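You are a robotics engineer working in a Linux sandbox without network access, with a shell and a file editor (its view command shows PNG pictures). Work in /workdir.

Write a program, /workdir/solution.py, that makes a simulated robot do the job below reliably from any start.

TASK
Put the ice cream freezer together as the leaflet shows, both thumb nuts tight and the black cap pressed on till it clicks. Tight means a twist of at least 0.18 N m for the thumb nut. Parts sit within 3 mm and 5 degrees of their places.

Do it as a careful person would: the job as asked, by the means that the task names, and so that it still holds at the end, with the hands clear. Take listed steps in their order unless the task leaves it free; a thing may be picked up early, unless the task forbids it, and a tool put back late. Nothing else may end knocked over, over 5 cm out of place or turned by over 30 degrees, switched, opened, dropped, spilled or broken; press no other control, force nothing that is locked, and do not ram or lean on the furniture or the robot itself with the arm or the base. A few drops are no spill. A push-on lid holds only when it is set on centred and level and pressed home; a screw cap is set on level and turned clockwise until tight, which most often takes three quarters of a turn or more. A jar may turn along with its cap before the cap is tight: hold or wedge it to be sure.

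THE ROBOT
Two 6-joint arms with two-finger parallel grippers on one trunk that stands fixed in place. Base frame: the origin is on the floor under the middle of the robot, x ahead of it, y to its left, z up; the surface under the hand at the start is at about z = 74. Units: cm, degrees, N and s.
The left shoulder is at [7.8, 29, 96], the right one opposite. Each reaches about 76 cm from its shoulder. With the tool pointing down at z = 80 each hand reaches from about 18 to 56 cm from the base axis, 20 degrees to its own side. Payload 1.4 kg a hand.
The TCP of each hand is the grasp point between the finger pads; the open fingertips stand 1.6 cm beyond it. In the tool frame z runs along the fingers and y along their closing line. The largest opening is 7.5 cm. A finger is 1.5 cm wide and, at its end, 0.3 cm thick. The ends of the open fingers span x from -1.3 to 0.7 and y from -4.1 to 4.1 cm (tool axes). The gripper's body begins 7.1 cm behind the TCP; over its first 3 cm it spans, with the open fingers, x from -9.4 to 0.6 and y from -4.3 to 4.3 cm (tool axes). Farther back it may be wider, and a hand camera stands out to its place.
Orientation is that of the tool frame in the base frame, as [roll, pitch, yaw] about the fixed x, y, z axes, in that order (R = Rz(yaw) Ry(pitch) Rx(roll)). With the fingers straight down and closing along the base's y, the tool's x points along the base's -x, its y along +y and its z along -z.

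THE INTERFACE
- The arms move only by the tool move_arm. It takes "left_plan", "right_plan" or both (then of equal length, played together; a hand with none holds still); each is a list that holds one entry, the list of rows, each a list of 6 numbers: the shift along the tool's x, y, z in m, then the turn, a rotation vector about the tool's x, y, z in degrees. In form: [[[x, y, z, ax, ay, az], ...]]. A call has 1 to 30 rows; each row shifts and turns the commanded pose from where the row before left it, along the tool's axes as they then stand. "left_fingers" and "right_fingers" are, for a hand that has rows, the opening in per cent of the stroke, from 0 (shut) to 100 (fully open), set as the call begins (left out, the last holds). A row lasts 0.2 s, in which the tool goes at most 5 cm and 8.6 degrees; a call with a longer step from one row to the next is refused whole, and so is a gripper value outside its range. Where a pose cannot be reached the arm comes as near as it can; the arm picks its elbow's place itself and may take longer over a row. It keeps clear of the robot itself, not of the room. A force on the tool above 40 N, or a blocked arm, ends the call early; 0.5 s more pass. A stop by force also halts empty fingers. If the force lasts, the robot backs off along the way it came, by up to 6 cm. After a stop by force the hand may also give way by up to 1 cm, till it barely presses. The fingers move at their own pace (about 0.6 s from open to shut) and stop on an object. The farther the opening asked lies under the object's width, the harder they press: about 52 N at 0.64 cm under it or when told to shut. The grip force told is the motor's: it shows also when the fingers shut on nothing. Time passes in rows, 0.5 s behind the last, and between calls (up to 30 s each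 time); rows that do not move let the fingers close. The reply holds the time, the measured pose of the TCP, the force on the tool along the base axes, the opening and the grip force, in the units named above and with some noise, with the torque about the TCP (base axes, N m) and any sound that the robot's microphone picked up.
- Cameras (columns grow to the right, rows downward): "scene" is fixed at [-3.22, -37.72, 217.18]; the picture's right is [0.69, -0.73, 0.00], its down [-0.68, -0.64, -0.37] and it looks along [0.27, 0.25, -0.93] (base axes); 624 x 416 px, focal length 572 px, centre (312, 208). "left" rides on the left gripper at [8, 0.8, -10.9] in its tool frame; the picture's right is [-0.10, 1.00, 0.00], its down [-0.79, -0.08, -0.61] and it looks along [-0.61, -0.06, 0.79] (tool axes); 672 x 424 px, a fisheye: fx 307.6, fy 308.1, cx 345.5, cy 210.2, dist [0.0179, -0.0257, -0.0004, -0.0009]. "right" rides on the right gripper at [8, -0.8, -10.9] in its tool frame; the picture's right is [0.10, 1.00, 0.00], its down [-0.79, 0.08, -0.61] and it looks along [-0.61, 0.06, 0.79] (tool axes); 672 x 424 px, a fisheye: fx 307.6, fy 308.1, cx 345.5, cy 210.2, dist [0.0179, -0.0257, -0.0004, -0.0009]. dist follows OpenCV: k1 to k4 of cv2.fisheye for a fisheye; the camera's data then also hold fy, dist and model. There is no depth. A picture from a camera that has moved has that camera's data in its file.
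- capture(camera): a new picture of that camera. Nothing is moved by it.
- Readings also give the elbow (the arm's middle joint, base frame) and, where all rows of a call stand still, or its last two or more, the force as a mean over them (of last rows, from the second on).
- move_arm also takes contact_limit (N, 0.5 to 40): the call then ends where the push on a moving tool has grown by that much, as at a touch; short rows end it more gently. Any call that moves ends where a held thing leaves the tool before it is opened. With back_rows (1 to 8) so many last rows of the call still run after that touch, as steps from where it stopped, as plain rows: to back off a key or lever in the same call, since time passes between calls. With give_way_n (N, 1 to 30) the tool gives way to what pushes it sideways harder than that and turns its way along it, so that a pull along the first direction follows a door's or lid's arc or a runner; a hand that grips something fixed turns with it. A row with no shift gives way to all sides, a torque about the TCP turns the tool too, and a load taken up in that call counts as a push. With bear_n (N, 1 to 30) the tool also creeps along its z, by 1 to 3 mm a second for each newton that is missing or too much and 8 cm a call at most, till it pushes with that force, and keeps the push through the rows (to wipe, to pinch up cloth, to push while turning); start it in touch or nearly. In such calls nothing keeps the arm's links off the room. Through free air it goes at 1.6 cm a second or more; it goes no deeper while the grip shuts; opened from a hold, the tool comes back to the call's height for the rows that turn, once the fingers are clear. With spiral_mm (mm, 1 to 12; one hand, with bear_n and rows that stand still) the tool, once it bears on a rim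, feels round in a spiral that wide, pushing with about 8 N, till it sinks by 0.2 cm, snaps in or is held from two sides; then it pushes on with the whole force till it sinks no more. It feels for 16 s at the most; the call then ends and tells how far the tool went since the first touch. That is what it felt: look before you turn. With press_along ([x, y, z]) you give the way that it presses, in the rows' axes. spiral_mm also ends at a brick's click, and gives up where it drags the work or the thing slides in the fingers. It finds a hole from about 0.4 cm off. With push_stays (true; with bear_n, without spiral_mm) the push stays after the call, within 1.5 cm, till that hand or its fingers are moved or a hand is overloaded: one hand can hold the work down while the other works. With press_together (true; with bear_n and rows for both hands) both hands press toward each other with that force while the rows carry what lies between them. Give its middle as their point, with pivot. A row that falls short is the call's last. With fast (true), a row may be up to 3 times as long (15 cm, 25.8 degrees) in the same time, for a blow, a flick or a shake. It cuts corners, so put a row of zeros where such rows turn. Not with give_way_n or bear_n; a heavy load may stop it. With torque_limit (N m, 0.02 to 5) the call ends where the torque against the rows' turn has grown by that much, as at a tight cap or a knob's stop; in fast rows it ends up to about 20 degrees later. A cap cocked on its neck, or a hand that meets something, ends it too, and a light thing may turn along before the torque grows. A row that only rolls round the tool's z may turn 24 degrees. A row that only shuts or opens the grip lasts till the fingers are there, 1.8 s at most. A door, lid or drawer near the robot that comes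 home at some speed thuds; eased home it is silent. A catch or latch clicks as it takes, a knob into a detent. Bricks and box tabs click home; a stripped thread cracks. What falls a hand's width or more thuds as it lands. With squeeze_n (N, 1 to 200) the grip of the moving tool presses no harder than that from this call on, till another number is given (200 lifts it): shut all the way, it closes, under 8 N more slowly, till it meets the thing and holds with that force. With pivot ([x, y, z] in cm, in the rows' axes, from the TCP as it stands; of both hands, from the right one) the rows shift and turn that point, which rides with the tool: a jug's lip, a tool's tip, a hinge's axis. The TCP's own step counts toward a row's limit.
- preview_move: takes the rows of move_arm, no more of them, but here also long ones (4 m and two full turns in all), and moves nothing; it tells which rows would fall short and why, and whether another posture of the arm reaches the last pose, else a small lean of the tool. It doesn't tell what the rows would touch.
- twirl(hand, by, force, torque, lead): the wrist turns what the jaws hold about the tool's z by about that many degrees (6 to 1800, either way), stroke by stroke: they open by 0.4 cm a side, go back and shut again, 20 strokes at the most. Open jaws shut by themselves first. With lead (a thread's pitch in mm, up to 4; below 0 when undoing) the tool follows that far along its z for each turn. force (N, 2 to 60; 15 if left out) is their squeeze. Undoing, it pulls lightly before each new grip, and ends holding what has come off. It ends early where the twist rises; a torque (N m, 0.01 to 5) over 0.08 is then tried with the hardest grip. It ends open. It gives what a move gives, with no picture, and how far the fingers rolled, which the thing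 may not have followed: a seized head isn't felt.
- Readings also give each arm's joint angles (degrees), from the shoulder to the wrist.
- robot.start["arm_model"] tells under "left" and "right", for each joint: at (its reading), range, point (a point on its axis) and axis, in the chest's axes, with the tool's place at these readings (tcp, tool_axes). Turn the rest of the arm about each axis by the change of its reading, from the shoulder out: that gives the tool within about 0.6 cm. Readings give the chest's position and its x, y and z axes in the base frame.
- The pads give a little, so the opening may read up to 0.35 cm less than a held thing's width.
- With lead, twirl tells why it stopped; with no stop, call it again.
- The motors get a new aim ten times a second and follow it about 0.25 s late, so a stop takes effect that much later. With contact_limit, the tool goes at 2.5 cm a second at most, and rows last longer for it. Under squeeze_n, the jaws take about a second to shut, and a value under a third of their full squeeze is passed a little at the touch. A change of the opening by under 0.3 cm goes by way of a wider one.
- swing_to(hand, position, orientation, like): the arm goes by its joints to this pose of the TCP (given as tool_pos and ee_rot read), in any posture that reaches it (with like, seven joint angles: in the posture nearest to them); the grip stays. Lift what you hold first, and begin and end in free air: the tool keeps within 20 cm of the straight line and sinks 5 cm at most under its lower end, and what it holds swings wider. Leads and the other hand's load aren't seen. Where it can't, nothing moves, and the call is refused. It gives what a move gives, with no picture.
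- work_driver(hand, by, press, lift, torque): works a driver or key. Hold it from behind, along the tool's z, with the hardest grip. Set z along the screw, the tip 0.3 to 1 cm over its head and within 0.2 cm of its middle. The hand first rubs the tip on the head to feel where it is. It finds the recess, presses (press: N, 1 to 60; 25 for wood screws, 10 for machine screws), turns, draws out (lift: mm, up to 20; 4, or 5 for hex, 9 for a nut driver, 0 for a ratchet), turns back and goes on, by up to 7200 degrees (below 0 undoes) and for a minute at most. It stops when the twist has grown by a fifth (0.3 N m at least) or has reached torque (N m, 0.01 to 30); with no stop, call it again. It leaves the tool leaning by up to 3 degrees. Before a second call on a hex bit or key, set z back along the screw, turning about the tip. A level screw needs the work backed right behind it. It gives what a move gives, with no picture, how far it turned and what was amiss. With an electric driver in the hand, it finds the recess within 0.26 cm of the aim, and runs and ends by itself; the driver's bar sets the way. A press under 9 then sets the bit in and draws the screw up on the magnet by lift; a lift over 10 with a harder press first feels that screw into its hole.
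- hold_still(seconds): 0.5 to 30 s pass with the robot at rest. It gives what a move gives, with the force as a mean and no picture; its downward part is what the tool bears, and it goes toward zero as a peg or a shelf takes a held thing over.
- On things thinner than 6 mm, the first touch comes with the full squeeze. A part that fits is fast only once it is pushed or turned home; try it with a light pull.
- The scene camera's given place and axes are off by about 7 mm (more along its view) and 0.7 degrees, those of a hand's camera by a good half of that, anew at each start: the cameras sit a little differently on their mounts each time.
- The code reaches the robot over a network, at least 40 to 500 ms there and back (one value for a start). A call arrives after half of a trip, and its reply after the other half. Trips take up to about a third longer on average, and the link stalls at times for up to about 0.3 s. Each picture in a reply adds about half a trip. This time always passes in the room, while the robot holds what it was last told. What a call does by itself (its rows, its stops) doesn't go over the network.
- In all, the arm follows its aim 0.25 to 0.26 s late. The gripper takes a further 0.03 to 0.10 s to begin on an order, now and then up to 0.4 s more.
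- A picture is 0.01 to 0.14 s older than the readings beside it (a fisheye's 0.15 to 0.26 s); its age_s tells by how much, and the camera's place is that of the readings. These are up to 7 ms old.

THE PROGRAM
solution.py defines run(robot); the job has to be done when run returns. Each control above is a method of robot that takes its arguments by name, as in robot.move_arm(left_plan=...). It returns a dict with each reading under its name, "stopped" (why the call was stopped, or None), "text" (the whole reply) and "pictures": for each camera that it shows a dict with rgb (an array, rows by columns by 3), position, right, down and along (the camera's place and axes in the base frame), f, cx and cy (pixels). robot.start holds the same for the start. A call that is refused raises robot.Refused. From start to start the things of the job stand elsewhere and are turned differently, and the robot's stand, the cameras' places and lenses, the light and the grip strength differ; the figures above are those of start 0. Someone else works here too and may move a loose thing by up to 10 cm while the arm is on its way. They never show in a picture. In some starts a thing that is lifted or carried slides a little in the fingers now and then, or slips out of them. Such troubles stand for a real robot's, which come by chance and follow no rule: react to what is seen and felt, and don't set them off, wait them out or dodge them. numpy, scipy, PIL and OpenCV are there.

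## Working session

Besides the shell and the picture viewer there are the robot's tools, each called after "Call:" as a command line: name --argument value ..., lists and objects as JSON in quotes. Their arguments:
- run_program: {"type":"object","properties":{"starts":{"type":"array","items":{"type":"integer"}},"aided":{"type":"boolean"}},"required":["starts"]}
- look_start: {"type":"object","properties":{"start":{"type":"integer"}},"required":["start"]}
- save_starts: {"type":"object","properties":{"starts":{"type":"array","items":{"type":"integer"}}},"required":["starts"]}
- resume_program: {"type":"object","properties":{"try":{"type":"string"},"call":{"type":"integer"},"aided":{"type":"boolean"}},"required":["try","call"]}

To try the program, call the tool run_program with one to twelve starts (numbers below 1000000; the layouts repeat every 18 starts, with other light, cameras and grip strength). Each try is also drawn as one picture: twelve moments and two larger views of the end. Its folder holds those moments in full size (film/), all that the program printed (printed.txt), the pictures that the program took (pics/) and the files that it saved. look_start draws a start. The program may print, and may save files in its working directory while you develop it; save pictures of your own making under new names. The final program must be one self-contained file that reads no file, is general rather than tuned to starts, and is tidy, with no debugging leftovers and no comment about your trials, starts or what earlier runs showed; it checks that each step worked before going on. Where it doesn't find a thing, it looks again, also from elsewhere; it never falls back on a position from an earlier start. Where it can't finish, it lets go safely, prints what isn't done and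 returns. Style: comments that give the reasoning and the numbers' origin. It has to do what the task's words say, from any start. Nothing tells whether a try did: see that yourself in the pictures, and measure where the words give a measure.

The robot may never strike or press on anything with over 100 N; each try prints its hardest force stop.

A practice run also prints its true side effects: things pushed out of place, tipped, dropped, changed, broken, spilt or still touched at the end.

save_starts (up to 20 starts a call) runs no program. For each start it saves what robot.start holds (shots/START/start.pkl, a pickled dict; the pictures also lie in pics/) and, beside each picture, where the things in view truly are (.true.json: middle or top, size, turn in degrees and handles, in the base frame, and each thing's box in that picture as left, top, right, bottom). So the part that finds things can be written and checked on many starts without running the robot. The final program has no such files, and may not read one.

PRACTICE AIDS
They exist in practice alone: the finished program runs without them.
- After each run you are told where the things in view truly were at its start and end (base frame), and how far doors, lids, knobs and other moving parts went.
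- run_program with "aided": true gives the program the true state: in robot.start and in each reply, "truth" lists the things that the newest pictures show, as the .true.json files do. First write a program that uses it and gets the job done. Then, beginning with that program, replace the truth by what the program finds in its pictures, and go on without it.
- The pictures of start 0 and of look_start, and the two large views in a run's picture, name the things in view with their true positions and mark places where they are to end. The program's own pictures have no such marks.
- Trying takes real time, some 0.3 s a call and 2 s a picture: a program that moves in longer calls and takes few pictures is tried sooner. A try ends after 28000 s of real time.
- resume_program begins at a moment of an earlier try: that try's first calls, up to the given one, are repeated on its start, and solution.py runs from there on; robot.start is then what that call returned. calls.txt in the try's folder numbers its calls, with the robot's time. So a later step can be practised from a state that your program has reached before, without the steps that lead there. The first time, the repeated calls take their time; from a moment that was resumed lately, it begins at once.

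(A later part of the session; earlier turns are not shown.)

View /workdir/v/m.png

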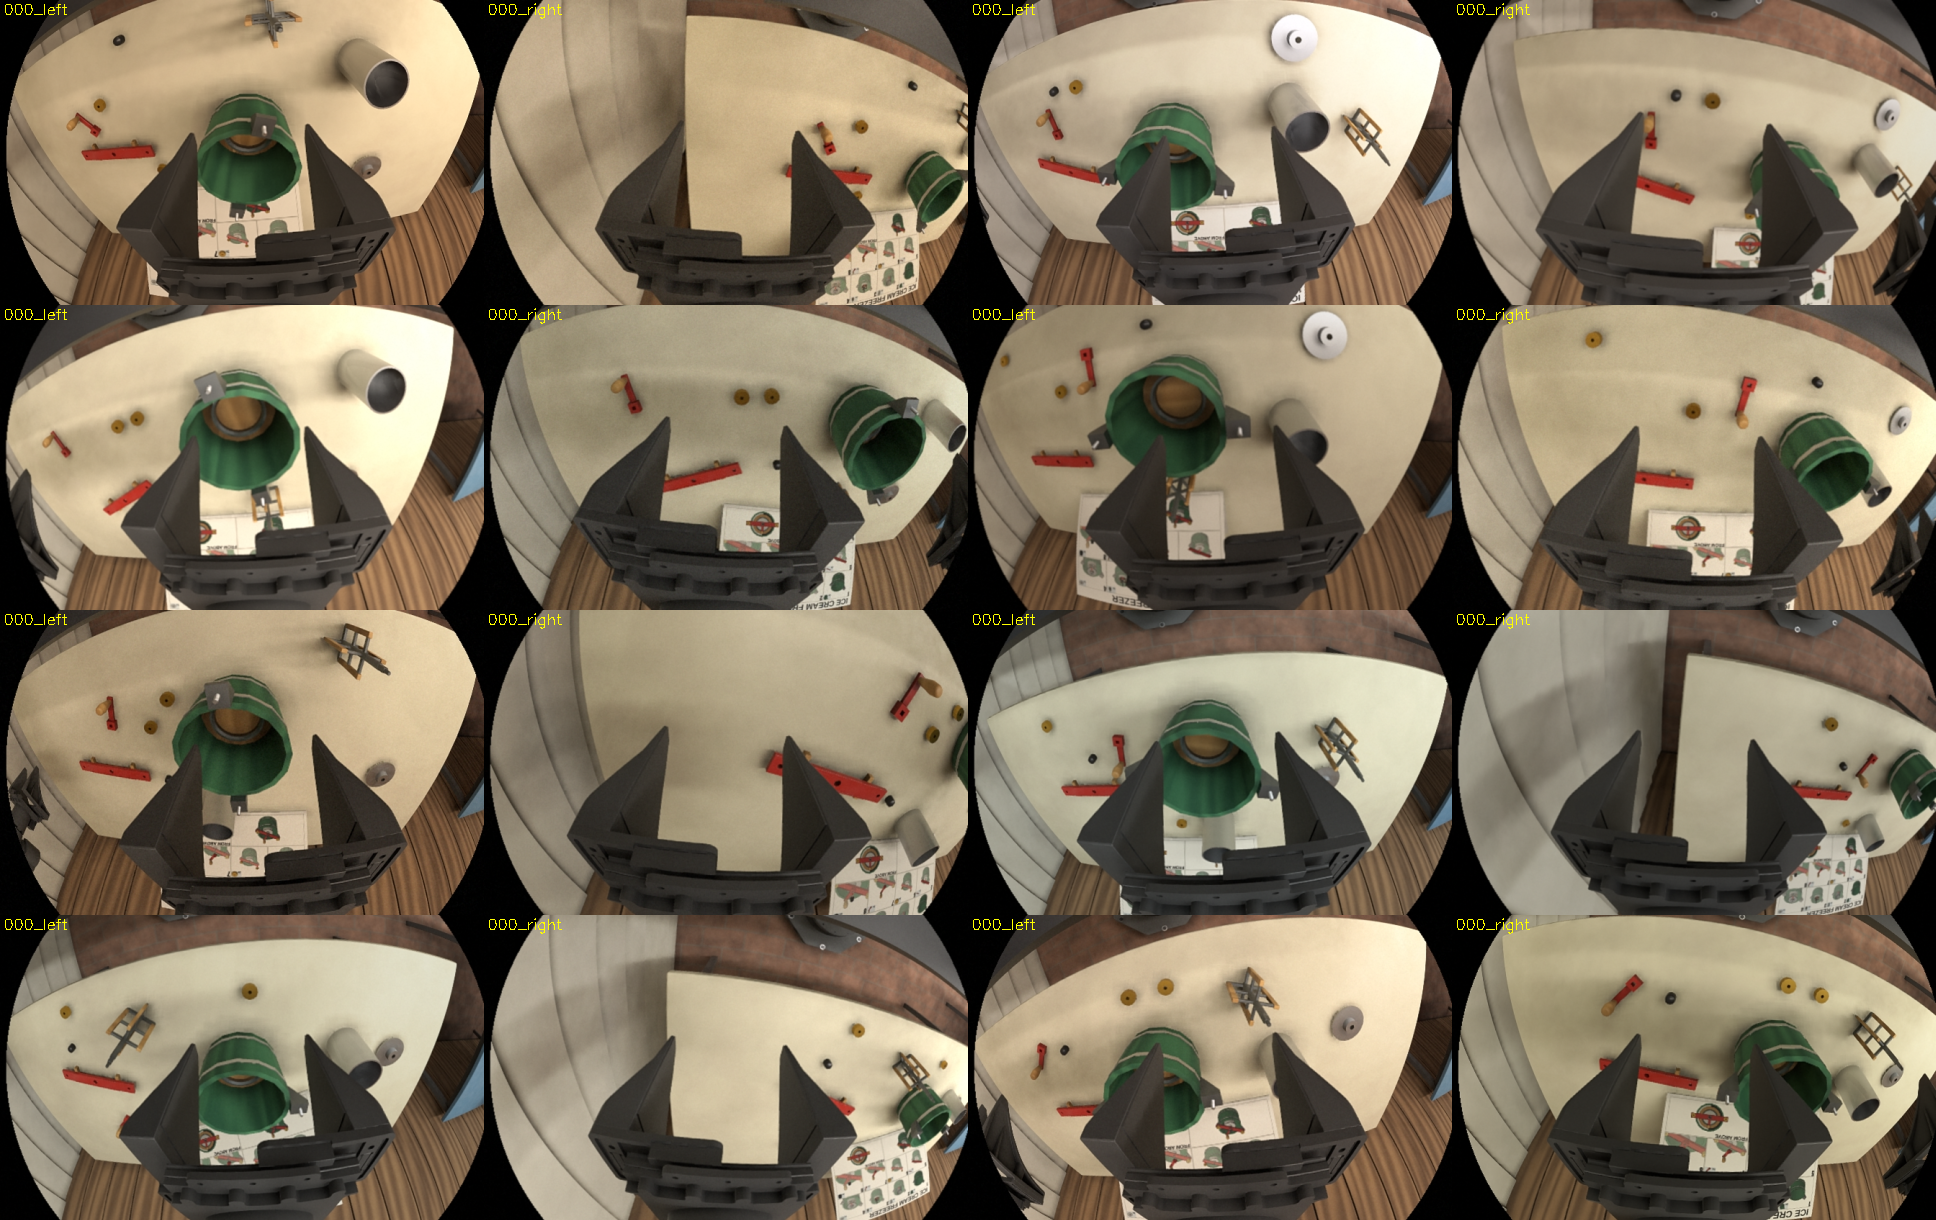

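```bash
cd /workdir && ls && wc -l src/*.py && cat mk.sh && cat src/geom.py src/vis.py
```

```text
__pycache__
crop.py
dev.py
kin0.py
last.sh
mk.sh
mont.py
o000_left.jpg
o000_right.jpg
off.py
pics
reach.py
runs
sheet.py
shots
solution.py
src
stack.py
start0
t1.py
t10.py
t11.py
t12.py
t13.py
t14.py
t15.py
t16.py
t17.py
t18.py
t19.py
t2.py
t20.py
t21.py
t22.py
t3.py
t4.py
t5.py
t6.py
t7.py
t8.py
t9.py
v
z.py
   211 src/arm.py
    40 src/ba.py
    82 src/belief.py
    67 src/devbase.py
    52 src/e1.py
    54 src/e2.py
    30 src/e3.py
     9 src/e4.py
    17 src/e5.py
    15 src/e6.py
    12 src/e7.py
    16 src/e8.py
    16 src/e9.py
    71 src/ecommon.py
    22 src/errfit.py
    42 src/exp_base.py
   152 src/geom.py
   252 src/job.py
    37 src/kinds.py
    50 src/parts.py
    66 src/plan.py
    54 src/shapes0.py
    29 src/shapes1.py
    28 src/shapes2.py
   303 src/vis.py
   191 src/vis0.py
  1918 total
#!/bin/bash
cd /workdir; for n in "$@"; do cat src/$n.py; echo; echo; done > solution.py; python3 -m py_compile solution.py
from functools import cached_property, lru_cache

import cv2
import numpy as np
from scipy.spatial import ConvexHull, cKDTree
from scipy.spatial.transform import Rotation

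X, Y, Z = np.eye(3)


def unit(v):
    return v / np.maximum(np.linalg.norm(v, axis=-1, keepdims=True), 1e-12)


def rot(vector):
    """Rotation matrix of a rotation vector in degrees."""
    return cv2.Rodrigues(np.radians(np.asarray(vector, float)))[0]


def rotvec(R):
    return Rotation.from_matrix(R[:3, :3]).as_rotvec(degrees=True)


def pose(p=(0, 0, 0), R=None):
    T = np.eye(4)
    T[:3, 3] = p
    if R is not None:
        T[:3, :3] = R
    return T


def inv(T):
    return pose(-T[:3, :3].T @ T[:3, 3], T[:3, :3].T)


def apply(T, points):
    return np.asarray(points, float) @ T[:3, :3].T + T[:3, 3]


def shifted(T, by):
    return pose(by) @ T


def turned(T, vector, about):
    R = rot(vector)
    return pose(about - R @ about, R) @ T


def upright(p, yaw=0.0):
    return pose(p, rot(Z * yaw))


def yaw_of(T):
    return np.degrees(np.arctan2(T[1, 0], T[0, 0]))


def tilt_of(T):
    return np.degrees(np.arccos(np.clip(T[2, 2], -1, 1)))


def wrap(angle, period=360.0):
    return (angle + period / 2) % period - period / 2


def heading(yaw):
    return np.array([np.cos(np.radians(yaw)), np.sin(np.radians(yaw)), 0.0])


def between(A, B, t):
    """The pose a share t of the way from A to B."""
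    return pose(A[:3, 3] + t * (B[:3, 3] - A[:3, 3]), A[:3, :3] @ rot(t * rotvec(inv(A) @ B)))


def gap(A, B):
    """Distance (cm) and angle (degrees) between two poses."""
    return np.linalg.norm(A[:3, 3] - B[:3, 3]), np.linalg.norm(rotvec(inv(A) @ B))


def hand_down(yaw=0.0, lean=0.0, roll=0.0):
    """Tool axes with the fingers down and the camera behind them as seen along yaw; then the
    fingers lean forward by lean, and the hand rolls about them by roll."""
    return rot(Z * yaw) @ np.diag([-1.0, 1, -1]) @ rot(-Y * lean) @ rot(Z * roll)


class Chain:
    """Kinematics of one arm, from the robot's own arm model. Joint angles are in degrees."""

    def __init__(self, model, chest):
        used = [0, 1, 3, 4, 5, 6]  # the third entry of the model is no joint on this arm
        self.used = used
        self.points = np.array(model['point'])[used] + chest
        self.axes = unit(np.array(model['axis'])[used])
        self.at = np.array(model['at'])[used]
        self.tool = pose(np.array(model['tcp']) + chest, Rotation.from_matrix(np.array(model['tool_axes']).T).as_matrix())
        self.low, self.high = np.array(model['range'])[used].T
        # Restate the model in the posture with the upper arm upright and the fingers down.
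        rest = np.array([0.0, 0, 90, 90, 90, 0])
        self.tool, self.points, self.axes = self.links(rest)
        self.axes, self.at = np.round(self.axes), rest
        self.tool[:3, :3] = np.round(self.tool[:3, :3])
        self.base = self.points[0]
        self.points[:, 1] = self.tool[1, 3] = self.base[1]
        self.wrist = apply(inv(self.tool), [self.points[5, 0], self.base[1], self.points[4, 2]])

    def links(self, q):
        """Tool pose, and a point and the direction of each joint's axis."""
        M, points, axes = np.eye(4), [], []
        for p, a, angle in zip(self.points, self.axes, q - self.at):
            points.append(apply(M, p))
            axes.append(M[:3, :3] @ a)
            M = M @ turned(np.eye(4), a * angle, p)
        return M @ self.tool, np.array(points), np.array(axes)

    def forward(self, q):
        return self.links(q)[0]

    def inverse(self, T):
        """Joint angles (elbow up) for a tool pose, or None beyond the arm's length."""
        W = apply(T, self.wrist) - self.base
        swing = np.degrees(np.arctan2(W[1], W[0]))
        pitch, side, roll = Rotation.from_matrix(rot(-Z * swing) @ T[:3, :3] @ self.tool[:3, :3].T).as_euler('YXZ', degrees=True)
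        shoulder, elbow, knuckle, cross = (self.points[[1, 2, 3, 4]] - self.base)[:, [0, 2]]
        drop = knuckle[1] - cross[1]
        aim = np.array([np.hypot(W[0], W[1]) + drop * np.sin(np.radians(pitch)), W[2] + drop * np.cos(np.radians(pitch))]) - shoulder
        upper, fore, d = np.linalg.norm(elbow - shoulder), np.linalg.norm(knuckle - elbow), np.linalg.norm(aim)
        if not abs(upper - fore) < d < upper + fore:
            return None
        q2 = np.degrees(np.arctan2(*aim) - np.arccos((upper**2 + d**2 - fore**2) / (2 * upper * d)))
        bend = np.degrees(np.arccos((d**2 - upper**2 - fore**2) / (2 * upper * fore)) - np.arctan2(*(knuckle - elbow)))
        turns = [swing * self.axes[0, 2], q2, bend, pitch - q2 - bend, side * self.axes[4, 0], roll * self.axes[5, 2]]
        return self.at + turns


def adjoint(T):
    """Restates a small motion (shift in cm, turn in rad) from the axes of T in those that T is given in."""
    A = np.zeros((6, 6))
    A[:3, :3] = A[3:, 3:] = T[:3, :3]
    A[:3, 3:] = np.cross(T[:3, 3], T[:3, :3].T).T
    return A


def nudge(motion):
    return pose(motion[:3], rot(np.degrees(motion[3:])))


def motion_of(T):
    return np.r_[T[:3, 3], np.radians(rotvec(T))]


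def doubt(shift, turn):
    """Standard deviations of a pose, from cm and degrees (each one number or three)."""
    return np.r_[np.ones(3) * shift, np.radians(np.ones(3) * turn)]
def lathe(profile, sides=24, phase=0.0, at=(0, 0, 0)):
    """A turned piece. profile: (radius, height, material of the band that starts here), going
    out along the bottom, up the outside and in along the top."""
    ring = np.array([heading(phase + 360 * i / sides) for i in range(sides)])
    points = np.vstack([r * ring + h * Z for r, h, _ in profile]) + at
    faces, paints = [], []
    for j, (r, _, paint) in enumerate(profile[:-1]):
        for i in range(sides):
            a, b = j * sides + i, j * sides + (i + 1) % sides
            for face, wide in (((a, b, b + sides), r), ((a, b + sides, a + sides), profile[j + 1][0])):
                if wide > 0:
                    faces.append(face)
                    paints.append(paint)
    return points, np.array(faces), paints


def solid(points, paint):
    """The convex piece round these points."""
    points = np.asarray(points, float)
    hull = ConvexHull(points)
    faces = hull.simplices
    a, b, c = points[faces].transpose(1, 0, 2)
    inward = np.sum(np.cross(b - a, c - a) * hull.equations[:, :3], axis=1) < 0
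    faces[inward] = faces[inward, ::-1]
    return points, faces, [paint] * len(faces)


def loft(sections, paint):
    """The piece that runs through these cross-sections of four corners each."""
    points, faces = np.vstack(sections), []
    quads = [(3, 2, 1, 0), tuple(range(len(points) - 4, len(points)))]
    quads += [(j + i, j + (i + 1) % 4, j + 4 + (i + 1) % 4, j + 4 + i) for j in range(0, len(points) - 4, 4) for i in range(4)]
    for a, b, c, d in quads:
        hollow = np.cross(points[b] - points[a], points[c] - points[a]) @ (points[d] - points[a]) > 0
        faces += [(a, b, d), (b, c, d)] if hollow else [(a, b, c), (a, c, d)]
    return points, np.array(faces), [paint] * len(faces)


def block(xs, ys, zs, paint):
    return solid([(x, y, z) for x in xs for y in ys for z in zs], paint)


def placed(piece, T):
    return apply(T, piece[0]), piece[1], piece[2]


class Mesh:
    """A thing's surface as triangles, with the edges that a picture can show."""

    def __init__(self, *pieces):
        starts = np.cumsum([0] + [len(p[0]) for p in pieces])
        self.points = np.vstack([p[0] for p in pieces])
        self.faces = np.vstack([p[1] + s for p, s in zip(pieces, starts)])
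        self.paints = np.array([paint for p in pieces for paint in p[2]])
        self.middle = (self.points.min(axis=0) + self.points.max(axis=0)) / 2
        self.half = self.points.max(axis=0) - self.middle
        self.radius = np.linalg.norm(self.points - self.middle, axis=1).max()
        a, b, c = self.points[self.faces].transpose(1, 0, 2)
        self.normals = unit(np.cross(b - a, c - a))
        owner = {(f[i], f[(i + 1) % 3]): n for n, f in enumerate(self.faces.tolist()) for i in range(3)}
        edges = np.array([(u, v, n, owner.get((v, u), n)) for (u, v), n in owner.items() if u < v or (v, u) not in owner])
        bend = np.sum(self.normals[edges[:, 2]] * self.normals[edges[:, 3]], axis=1)
        border = self.paints[edges[:, 2]] != self.paints[edges[:, 3]]
        keep = (bend < 0.9995) | border
        self.ends, self.sides = edges[keep, :2], edges[keep, 2:]
        # Bends under 35 degrees are shaded smoothly and show only as outlines.
        self.border, self.crease = border[keep], bend[keep] < 0.82

    def dots(self, spacing):
        """Points all over the surface, about spacing apart."""
        found = []
        for corners in self.points[self.faces]:
            n = int(np.linalg.norm(corners - np.roll(corners, 1, axis=0), axis=1).max() / spacing * 1.3) + 1
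            i, j = np.triu_indices(n + 1)
            found.append(np.c_[i, j - i, n - j] / n @ corners)
        found = np.vstack([self.points, *found])
        return found[np.unique(np.round(found / spacing), axis=0, return_index=True)[1]]

    @cached_property
    def tree(self):
        return cKDTree(self.dots(0.3))

    @cached_property
    def cloud(self):
        return self.dots(0.9)


class View:
    """A picture with its lens. Points are given in the camera's axes (right, down, along)."""

    def __init__(self, picture):
        self.rgb = picture['rgb']
        self.size = np.array(self.rgb.shape[1::-1])
        axes = np.array([picture['right'], picture['down'], picture['along']]).T
        self.pose = pose(picture['position'], Rotation.from_matrix(axes).as_matrix())
        self.focal = np.array([picture['f'], picture.get('fy', picture['f'])])
        self.centre = np.array([picture['cx'], picture['cy']])
        self.bend = picture.get('dist')
        self.maps = {}
        self.tone = cv2.GaussianBlur(self.rgb.astype(np.float32), (0, 0), 0.7)
        self.free = np.ones(self.rgb.shape[:2], np.uint8)
        if self.bend is not None:
            v, u = np.indices(self.free.shape)
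            self.free[np.hypot(u - self.centre[0], v - self.centre[1]) > 328] = 0  # the fisheye's black corners

    def spread(self, angle):
        return angle * (1 + sum(k * angle ** (2 * i + 2) for i, k in enumerate(self.bend)))

    def project(self, P):
        if self.bend is None:
            return P[..., :2] / np.maximum(P[..., 2:], 1e-3) * self.focal + self.centre
        r = np.maximum(np.linalg.norm(P[..., :2], axis=-1, keepdims=True), 1e-9)
        return P[..., :2] / r * self.spread(np.minimum(np.arctan2(r, P[..., 2:]), 1.45)) * self.focal + self.centre

    def rays(self, pixels):
        u = (np.asarray(pixels, float) - self.centre) / self.focal
        if self.bend is None:
            return unit(np.concatenate([u, np.ones_like(u[..., :1])], axis=-1))
        r = np.maximum(np.linalg.norm(u, axis=-1, keepdims=True), 1e-9)
        angles = np.linspace(0, 1.45, 300)
        angle = np.interp(r, self.spread(angles), angles)
        return np.concatenate([u / r * np.sin(angle), np.cos(angle)], axis=-1)

    def usable(self, pixels):
        u = np.round(pixels).astype(int)
        inside = np.all((u >= 2) & (u < self.size - 2), axis=-1)
        u = np.clip(u, 0, self.size - 1)
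        return inside & (self.free[u[..., 1], u[..., 0]] > 0)


def sample(image, pixels):
    flat = pixels.reshape(len(pixels), -1, 2).astype(np.float32)
    values = cv2.remap(image, flat[..., 0], flat[..., 1], cv2.INTER_LINEAR, borderMode=cv2.BORDER_REPLICATE)
    return values.reshape(pixels.shape[:-1] + image.shape[2:])


def first_hit(rays, bodies):
    """Distance along each ray from the camera to the nearest of the bodies (mesh, pose in the camera)."""
    depth = np.full(len(rays), np.inf)
    rays = rays.astype(np.float32)
    for mesh, T in bodies:
        a, b, c = apply(T, mesh.points)[mesh.faces].astype(np.float32).transpose(1, 0, 2)
        n = np.cross(b - a, c - a)
        height = np.sum(n * a, axis=1)
        a, b, c, n, height = (v[height < 0] for v in (a, b, c, n, height))
        inside = (rays @ np.cross(a, b).T <= 0) & (rays @ np.cross(b, c).T <= 0) & (rays @ np.cross(c, a).T <= 0)
        i, j = np.nonzero(inside)
        np.minimum.at(depth, i, height[j] / np.minimum(np.sum(rays[i] * n[j], axis=1), -1e-12))
    return depth


def shadow(view, mesh, T):
    """The pixels that a mesh at T (in the camera) covers."""
    corners = apply(T, mesh.points)[mesh.faces]
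    corners = corners[(np.sum((mesh.normals @ T[:3, :3].T) * corners[:, 0], axis=1) < 0) & (corners[..., 2].max(axis=1) > 0)]
    shares = np.linspace(0, 0.8, 5)[:, None]  # a fisheye bends straight edges
    rims = corners[:, :, None] * (1 - shares) + np.roll(corners, -1, axis=1)[:, :, None] * shares
    mask = np.zeros(view.rgb.shape[:2], np.uint8)
    for rim in np.round(view.project(rims.reshape(-1, 15, 3)) * 4).astype(np.int32):
        cv2.fillPoly(mask, [rim], 1, shift=2)
    return mask


class Outline:
    """Points along those edges of a mesh that a view shows, with the mesh at T in the camera."""

    def __init__(self, view, mesh, T, others=(), spacing=3.0):
        P = apply(T, mesh.points)
        facing = np.sum((mesh.normals @ T[:3, :3].T) * P[mesh.faces[:, 0]], axis=1) < 0
        one, two = facing[mesh.sides].T
        shown = np.nonzero((one != two) | ((one | two) & (mesh.border | mesh.crease)))[0]
        a, b = view.project(P[mesh.ends[shown].T])
        length = np.minimum(np.linalg.norm(b - a, axis=1), 400) + 1e-6
        run = np.cumsum(length)
        marks = np.arange(spacing / 2, run[-1], spacing)
        k = np.searchsorted(run, marks)
        share, edge = ((run[k] - marks) / length[k])[:, None], shown[k]
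        u, v = mesh.ends[edge].T
        Q = P[u] * share + P[v] * (1 - share)
        pixels = view.project(Q)
        along = unit(view.project(Q + 0.01 * unit(P[v] - P[u])) - pixels)
        keep = np.nonzero(view.usable(pixels))[0]
        distance = np.linalg.norm(Q[keep], axis=1)
        keep = keep[first_hit(unit(Q[keep]), [(mesh, T), *others]) > distance - 0.12]
        self.edge, self.share = edge[keep], share[keep]
        self.points = (mesh.points[u] * share + mesh.points[v] * (1 - share))[keep]
        self.pixels, self.normals = pixels[keep], along[keep] @ [[0, 1], [-1, 0]]
        self.strong = ((one != two) | mesh.border)[self.edge]

    def match(self, view, reach):
        """For each point the offset (px, along its normal) of the edge that the picture shows
        within reach, and a weight that is 0 where it shows none."""
        if not len(self.pixels):
            return np.zeros(0), np.zeros(0)
        steps = np.arange(-reach - 1.5, reach + 1.51, 0.5)
        across = self.pixels[:, None] + steps[None, :, None] * self.normals[:, None]
        along = self.normals[:, None] @ [[0, 1], [-1, 0]]
        tone = sum(sample(view.tone, across + s * along) for s in (-1.2, 0, 1.2)) / 3
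        slope = np.linalg.norm(tone[:, 2:] - tone[:, :-2], axis=2) * view.usable(across[:, 1:-1])
        left, mid, right, steps = slope[:, :-2], slope[:, 1:-1], slope[:, 2:], steps[2:-2]
        contrast = mid / (tone[:, 2:-2].mean(axis=2) + 25)
        merit = (mid >= left) * (mid > right) * (left > 0) * (right > 0) * np.sqrt(np.minimum(contrast, 0.25)) * np.exp(-(steps / reach) ** 2)
        i, j = np.arange(len(merit)), merit.argmax(axis=1)
        left, mid, right = left[i, j], mid[i, j], right[i, j]
        offset = steps[j] + 0.25 * np.clip((left - right) / np.minimum(left + right - 2 * mid, -1e-6), -1, 1)
        # The picture's gamma shifts an edge toward its darker side: by 0.3 px at full contrast.
        before, at, after = (sample(view.tone, self.pixels + self.normals * (offset[:, None] + s)).mean(axis=1) for s in (-1.5, 0, 1.5))
        offset += 0.3 * np.clip((after - before) / (at + 25), -1, 1)
        return offset, (merit[i, j] > 0) * np.clip((contrast[i, j] - 0.02) / 0.08, 0, 1)


def edge_maps(view, spread):
    """For eight directions, how clearly an edge across that direction lies within spread px."""
    if spread not in view.maps:
        gx, gy = (cv2.Sobel(view.tone, cv2.CV_32F, a, 1 - a, scale=0.125) for a in (1, 0))
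        xx, xy, yy = ((a * b).sum(axis=2) for a, b in ((gx, gx), (gx, gy), (gy, gy)))
        contrast = np.sqrt(xx + yy) / (view.tone.mean(axis=2) + 25)
        ridge = contrast > 0.9 * cv2.blur(contrast, (5, 5)) + 0.008  # soft shadows have no ridge
        strength = np.clip((contrast - 0.02) / 0.08, 0, 1) * ridge * view.free
        angle = np.arctan2(2 * xy, xx - yy)
        disc = cv2.getStructuringElement(cv2.MORPH_ELLIPSE, (2 * spread + 1,) * 2)
        maps = [strength * np.clip(3.5 * np.cos(angle - k * np.pi / 4) - 2.4, 0, 1) for k in range(8)]
        view.maps[spread] = np.array([cv2.GaussianBlur(cv2.dilate(m.astype(np.float32), disc), (0, 0), 0.4 + 0.6 * spread) for m in maps])
    return view.maps[spread]


def edge_scores(view, pixels, normals, spread):
    """How well each set of outline points (last axes: point, xy) lies on the picture's edges."""
    kind = np.round(np.arctan2(normals[..., 1], normals[..., 0]) * 8 / np.pi).astype(int) % 8
    at = np.clip(np.round(pixels).astype(int), 0, view.size - 1)
    return edge_maps(view, spread)[kind, at[..., 1], at[..., 0]].mean(axis=-1)


def best_start(view, T, outline, S):
    """Tries the outline at every shift in the picture that the covariance S allows, and with each of
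    the two likeliest changes of its shape. Gives the best as a motion, and the px still in doubt."""
    some = slice(None, None, 1 + len(outline.pixels) // 150)
    root = np.linalg.cholesky(S)
    rates = pixel_rates(view, T, outline)[some] @ root
    mean = rates.mean(axis=0)
    sway = mean @ mean.T + 0.3 * np.eye(2)
    to_shift = mean.T @ np.linalg.inv(sway)
    still = np.eye(6) - to_shift @ mean
    sizes, ways = np.linalg.svd((rates @ still).reshape(-1, 6) / np.sqrt(len(rates)), full_matrices=False)[1:]
    blur = np.sqrt(np.trace(sway))
    if blur < 1.6 and sizes[0] < 1:
        return np.zeros(6), 0
    spread = 1 if blur < 5 else 2
    reach = np.minimum(3 * np.sqrt(np.diag(sway)) + 1, 80) // spread
    shifts = spread * np.stack(np.meshgrid(*(np.arange(-r, r + 1) for r in reach)), axis=-1).reshape(-1, 2)
    steps = [np.linspace(-2.4, 2.4, 2 * min(n, 4) + 1) if n else [0] for n in (0.8 * sizes[:2]).astype(int)]
    best = (-np.inf, None)
    for a in steps[0]:
        for b in steps[1]:
            change = still @ (a * ways[0] + b * ways[1])
            pixels = view.project(apply(T @ nudge(root @ change), outline.points[some]))
            motions = change + shifts @ to_shift.T
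            scores = edge_scores(view, pixels + shifts[:, None], outline.normals[some], spread) - 0.008 * np.sum(motions**2, axis=1)
            if scores.max() > best[0]:
                best = scores.max(), motions[scores.argmax()]
    return root @ best[1], np.linalg.norm(np.r_[np.minimum(sizes[:2], 1.5), sizes[2:]]) + spread / 2


def pixel_rates(view, T, outline):
    """How far each point of the outline moves in the picture per unit of a small motion of its mesh."""
    moved = [view.project(apply(T @ nudge(1e-4 * m), outline.points)) for m in np.eye(6)]
    return np.stack([(m - outline.pixels) / 1e-4 for m in moved], axis=-1)


class Fit:
    """Lays a mesh on a picture's edges, starting from the pose T (in the camera) whose error has
    the covariance S. Gives the motion from T, its information, and how well the picture agrees."""

    def __init__(self, view, mesh, T, S, others=(), rims_only=False):
        self.motion, self.information, self.support, self.surprise, self.count = np.zeros(6), np.zeros((6, 6)), 0.0, 0.0, 0
        self.outline = outline = Outline(view, mesh, T, others)
        if len(outline.pixels) < 10:
            return
        self.count = len(outline.pixels)
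        self.motion, rest = best_start(view, T, outline, S)
        reaches = [r for r in (9, 7, 5, 4) if r < 2.5 * rest + 1] + [3, 2, 2]
        prior = np.linalg.inv(S)
        for reach in reaches:
            now = T @ nudge(self.motion)
            self.outline = outline = Outline(view, mesh, now, others)
            self.count = len(outline.pixels)
            if self.count < 10:
                return
            offset, clear = outline.match(view, reach)
            A = np.einsum('ni,nij->nj', outline.normals, pixel_rates(view, now, outline))
            # An edge is found to about 0.3 px, but neighbours share their errors (shading, bevels,
            # the model's own), so that a long outline is worth no more than some 25 points.
            scale = max(0.6, reach / 3.5)
            worth = clear * np.where(outline.strong, 1, 0.5 * (not rims_only)) / (1 + self.count / 25) / (0.5 * scale) ** 2
            step = np.zeros(6)
            for _ in range(5):
                weight = worth / (1 + ((offset - A @ step) / scale) ** 2)
                self.information = A.T @ (A * weight[:, None])
                step = np.linalg.solve(self.information + prior, A.T @ (weight * offset) - prior @ self.motion)
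            self.motion = motion_of(nudge(self.motion) @ nudge(step))
        self.agrees = np.minimum(2 * clear, 1) * (np.abs(offset - A @ step) < 1.1)
        self.support = np.average(self.agrees, weights=np.where(outline.strong, 1, 1e-3 if rims_only else 0.3))
        self.surprise = np.sqrt(self.motion @ prior @ self.motion)
```

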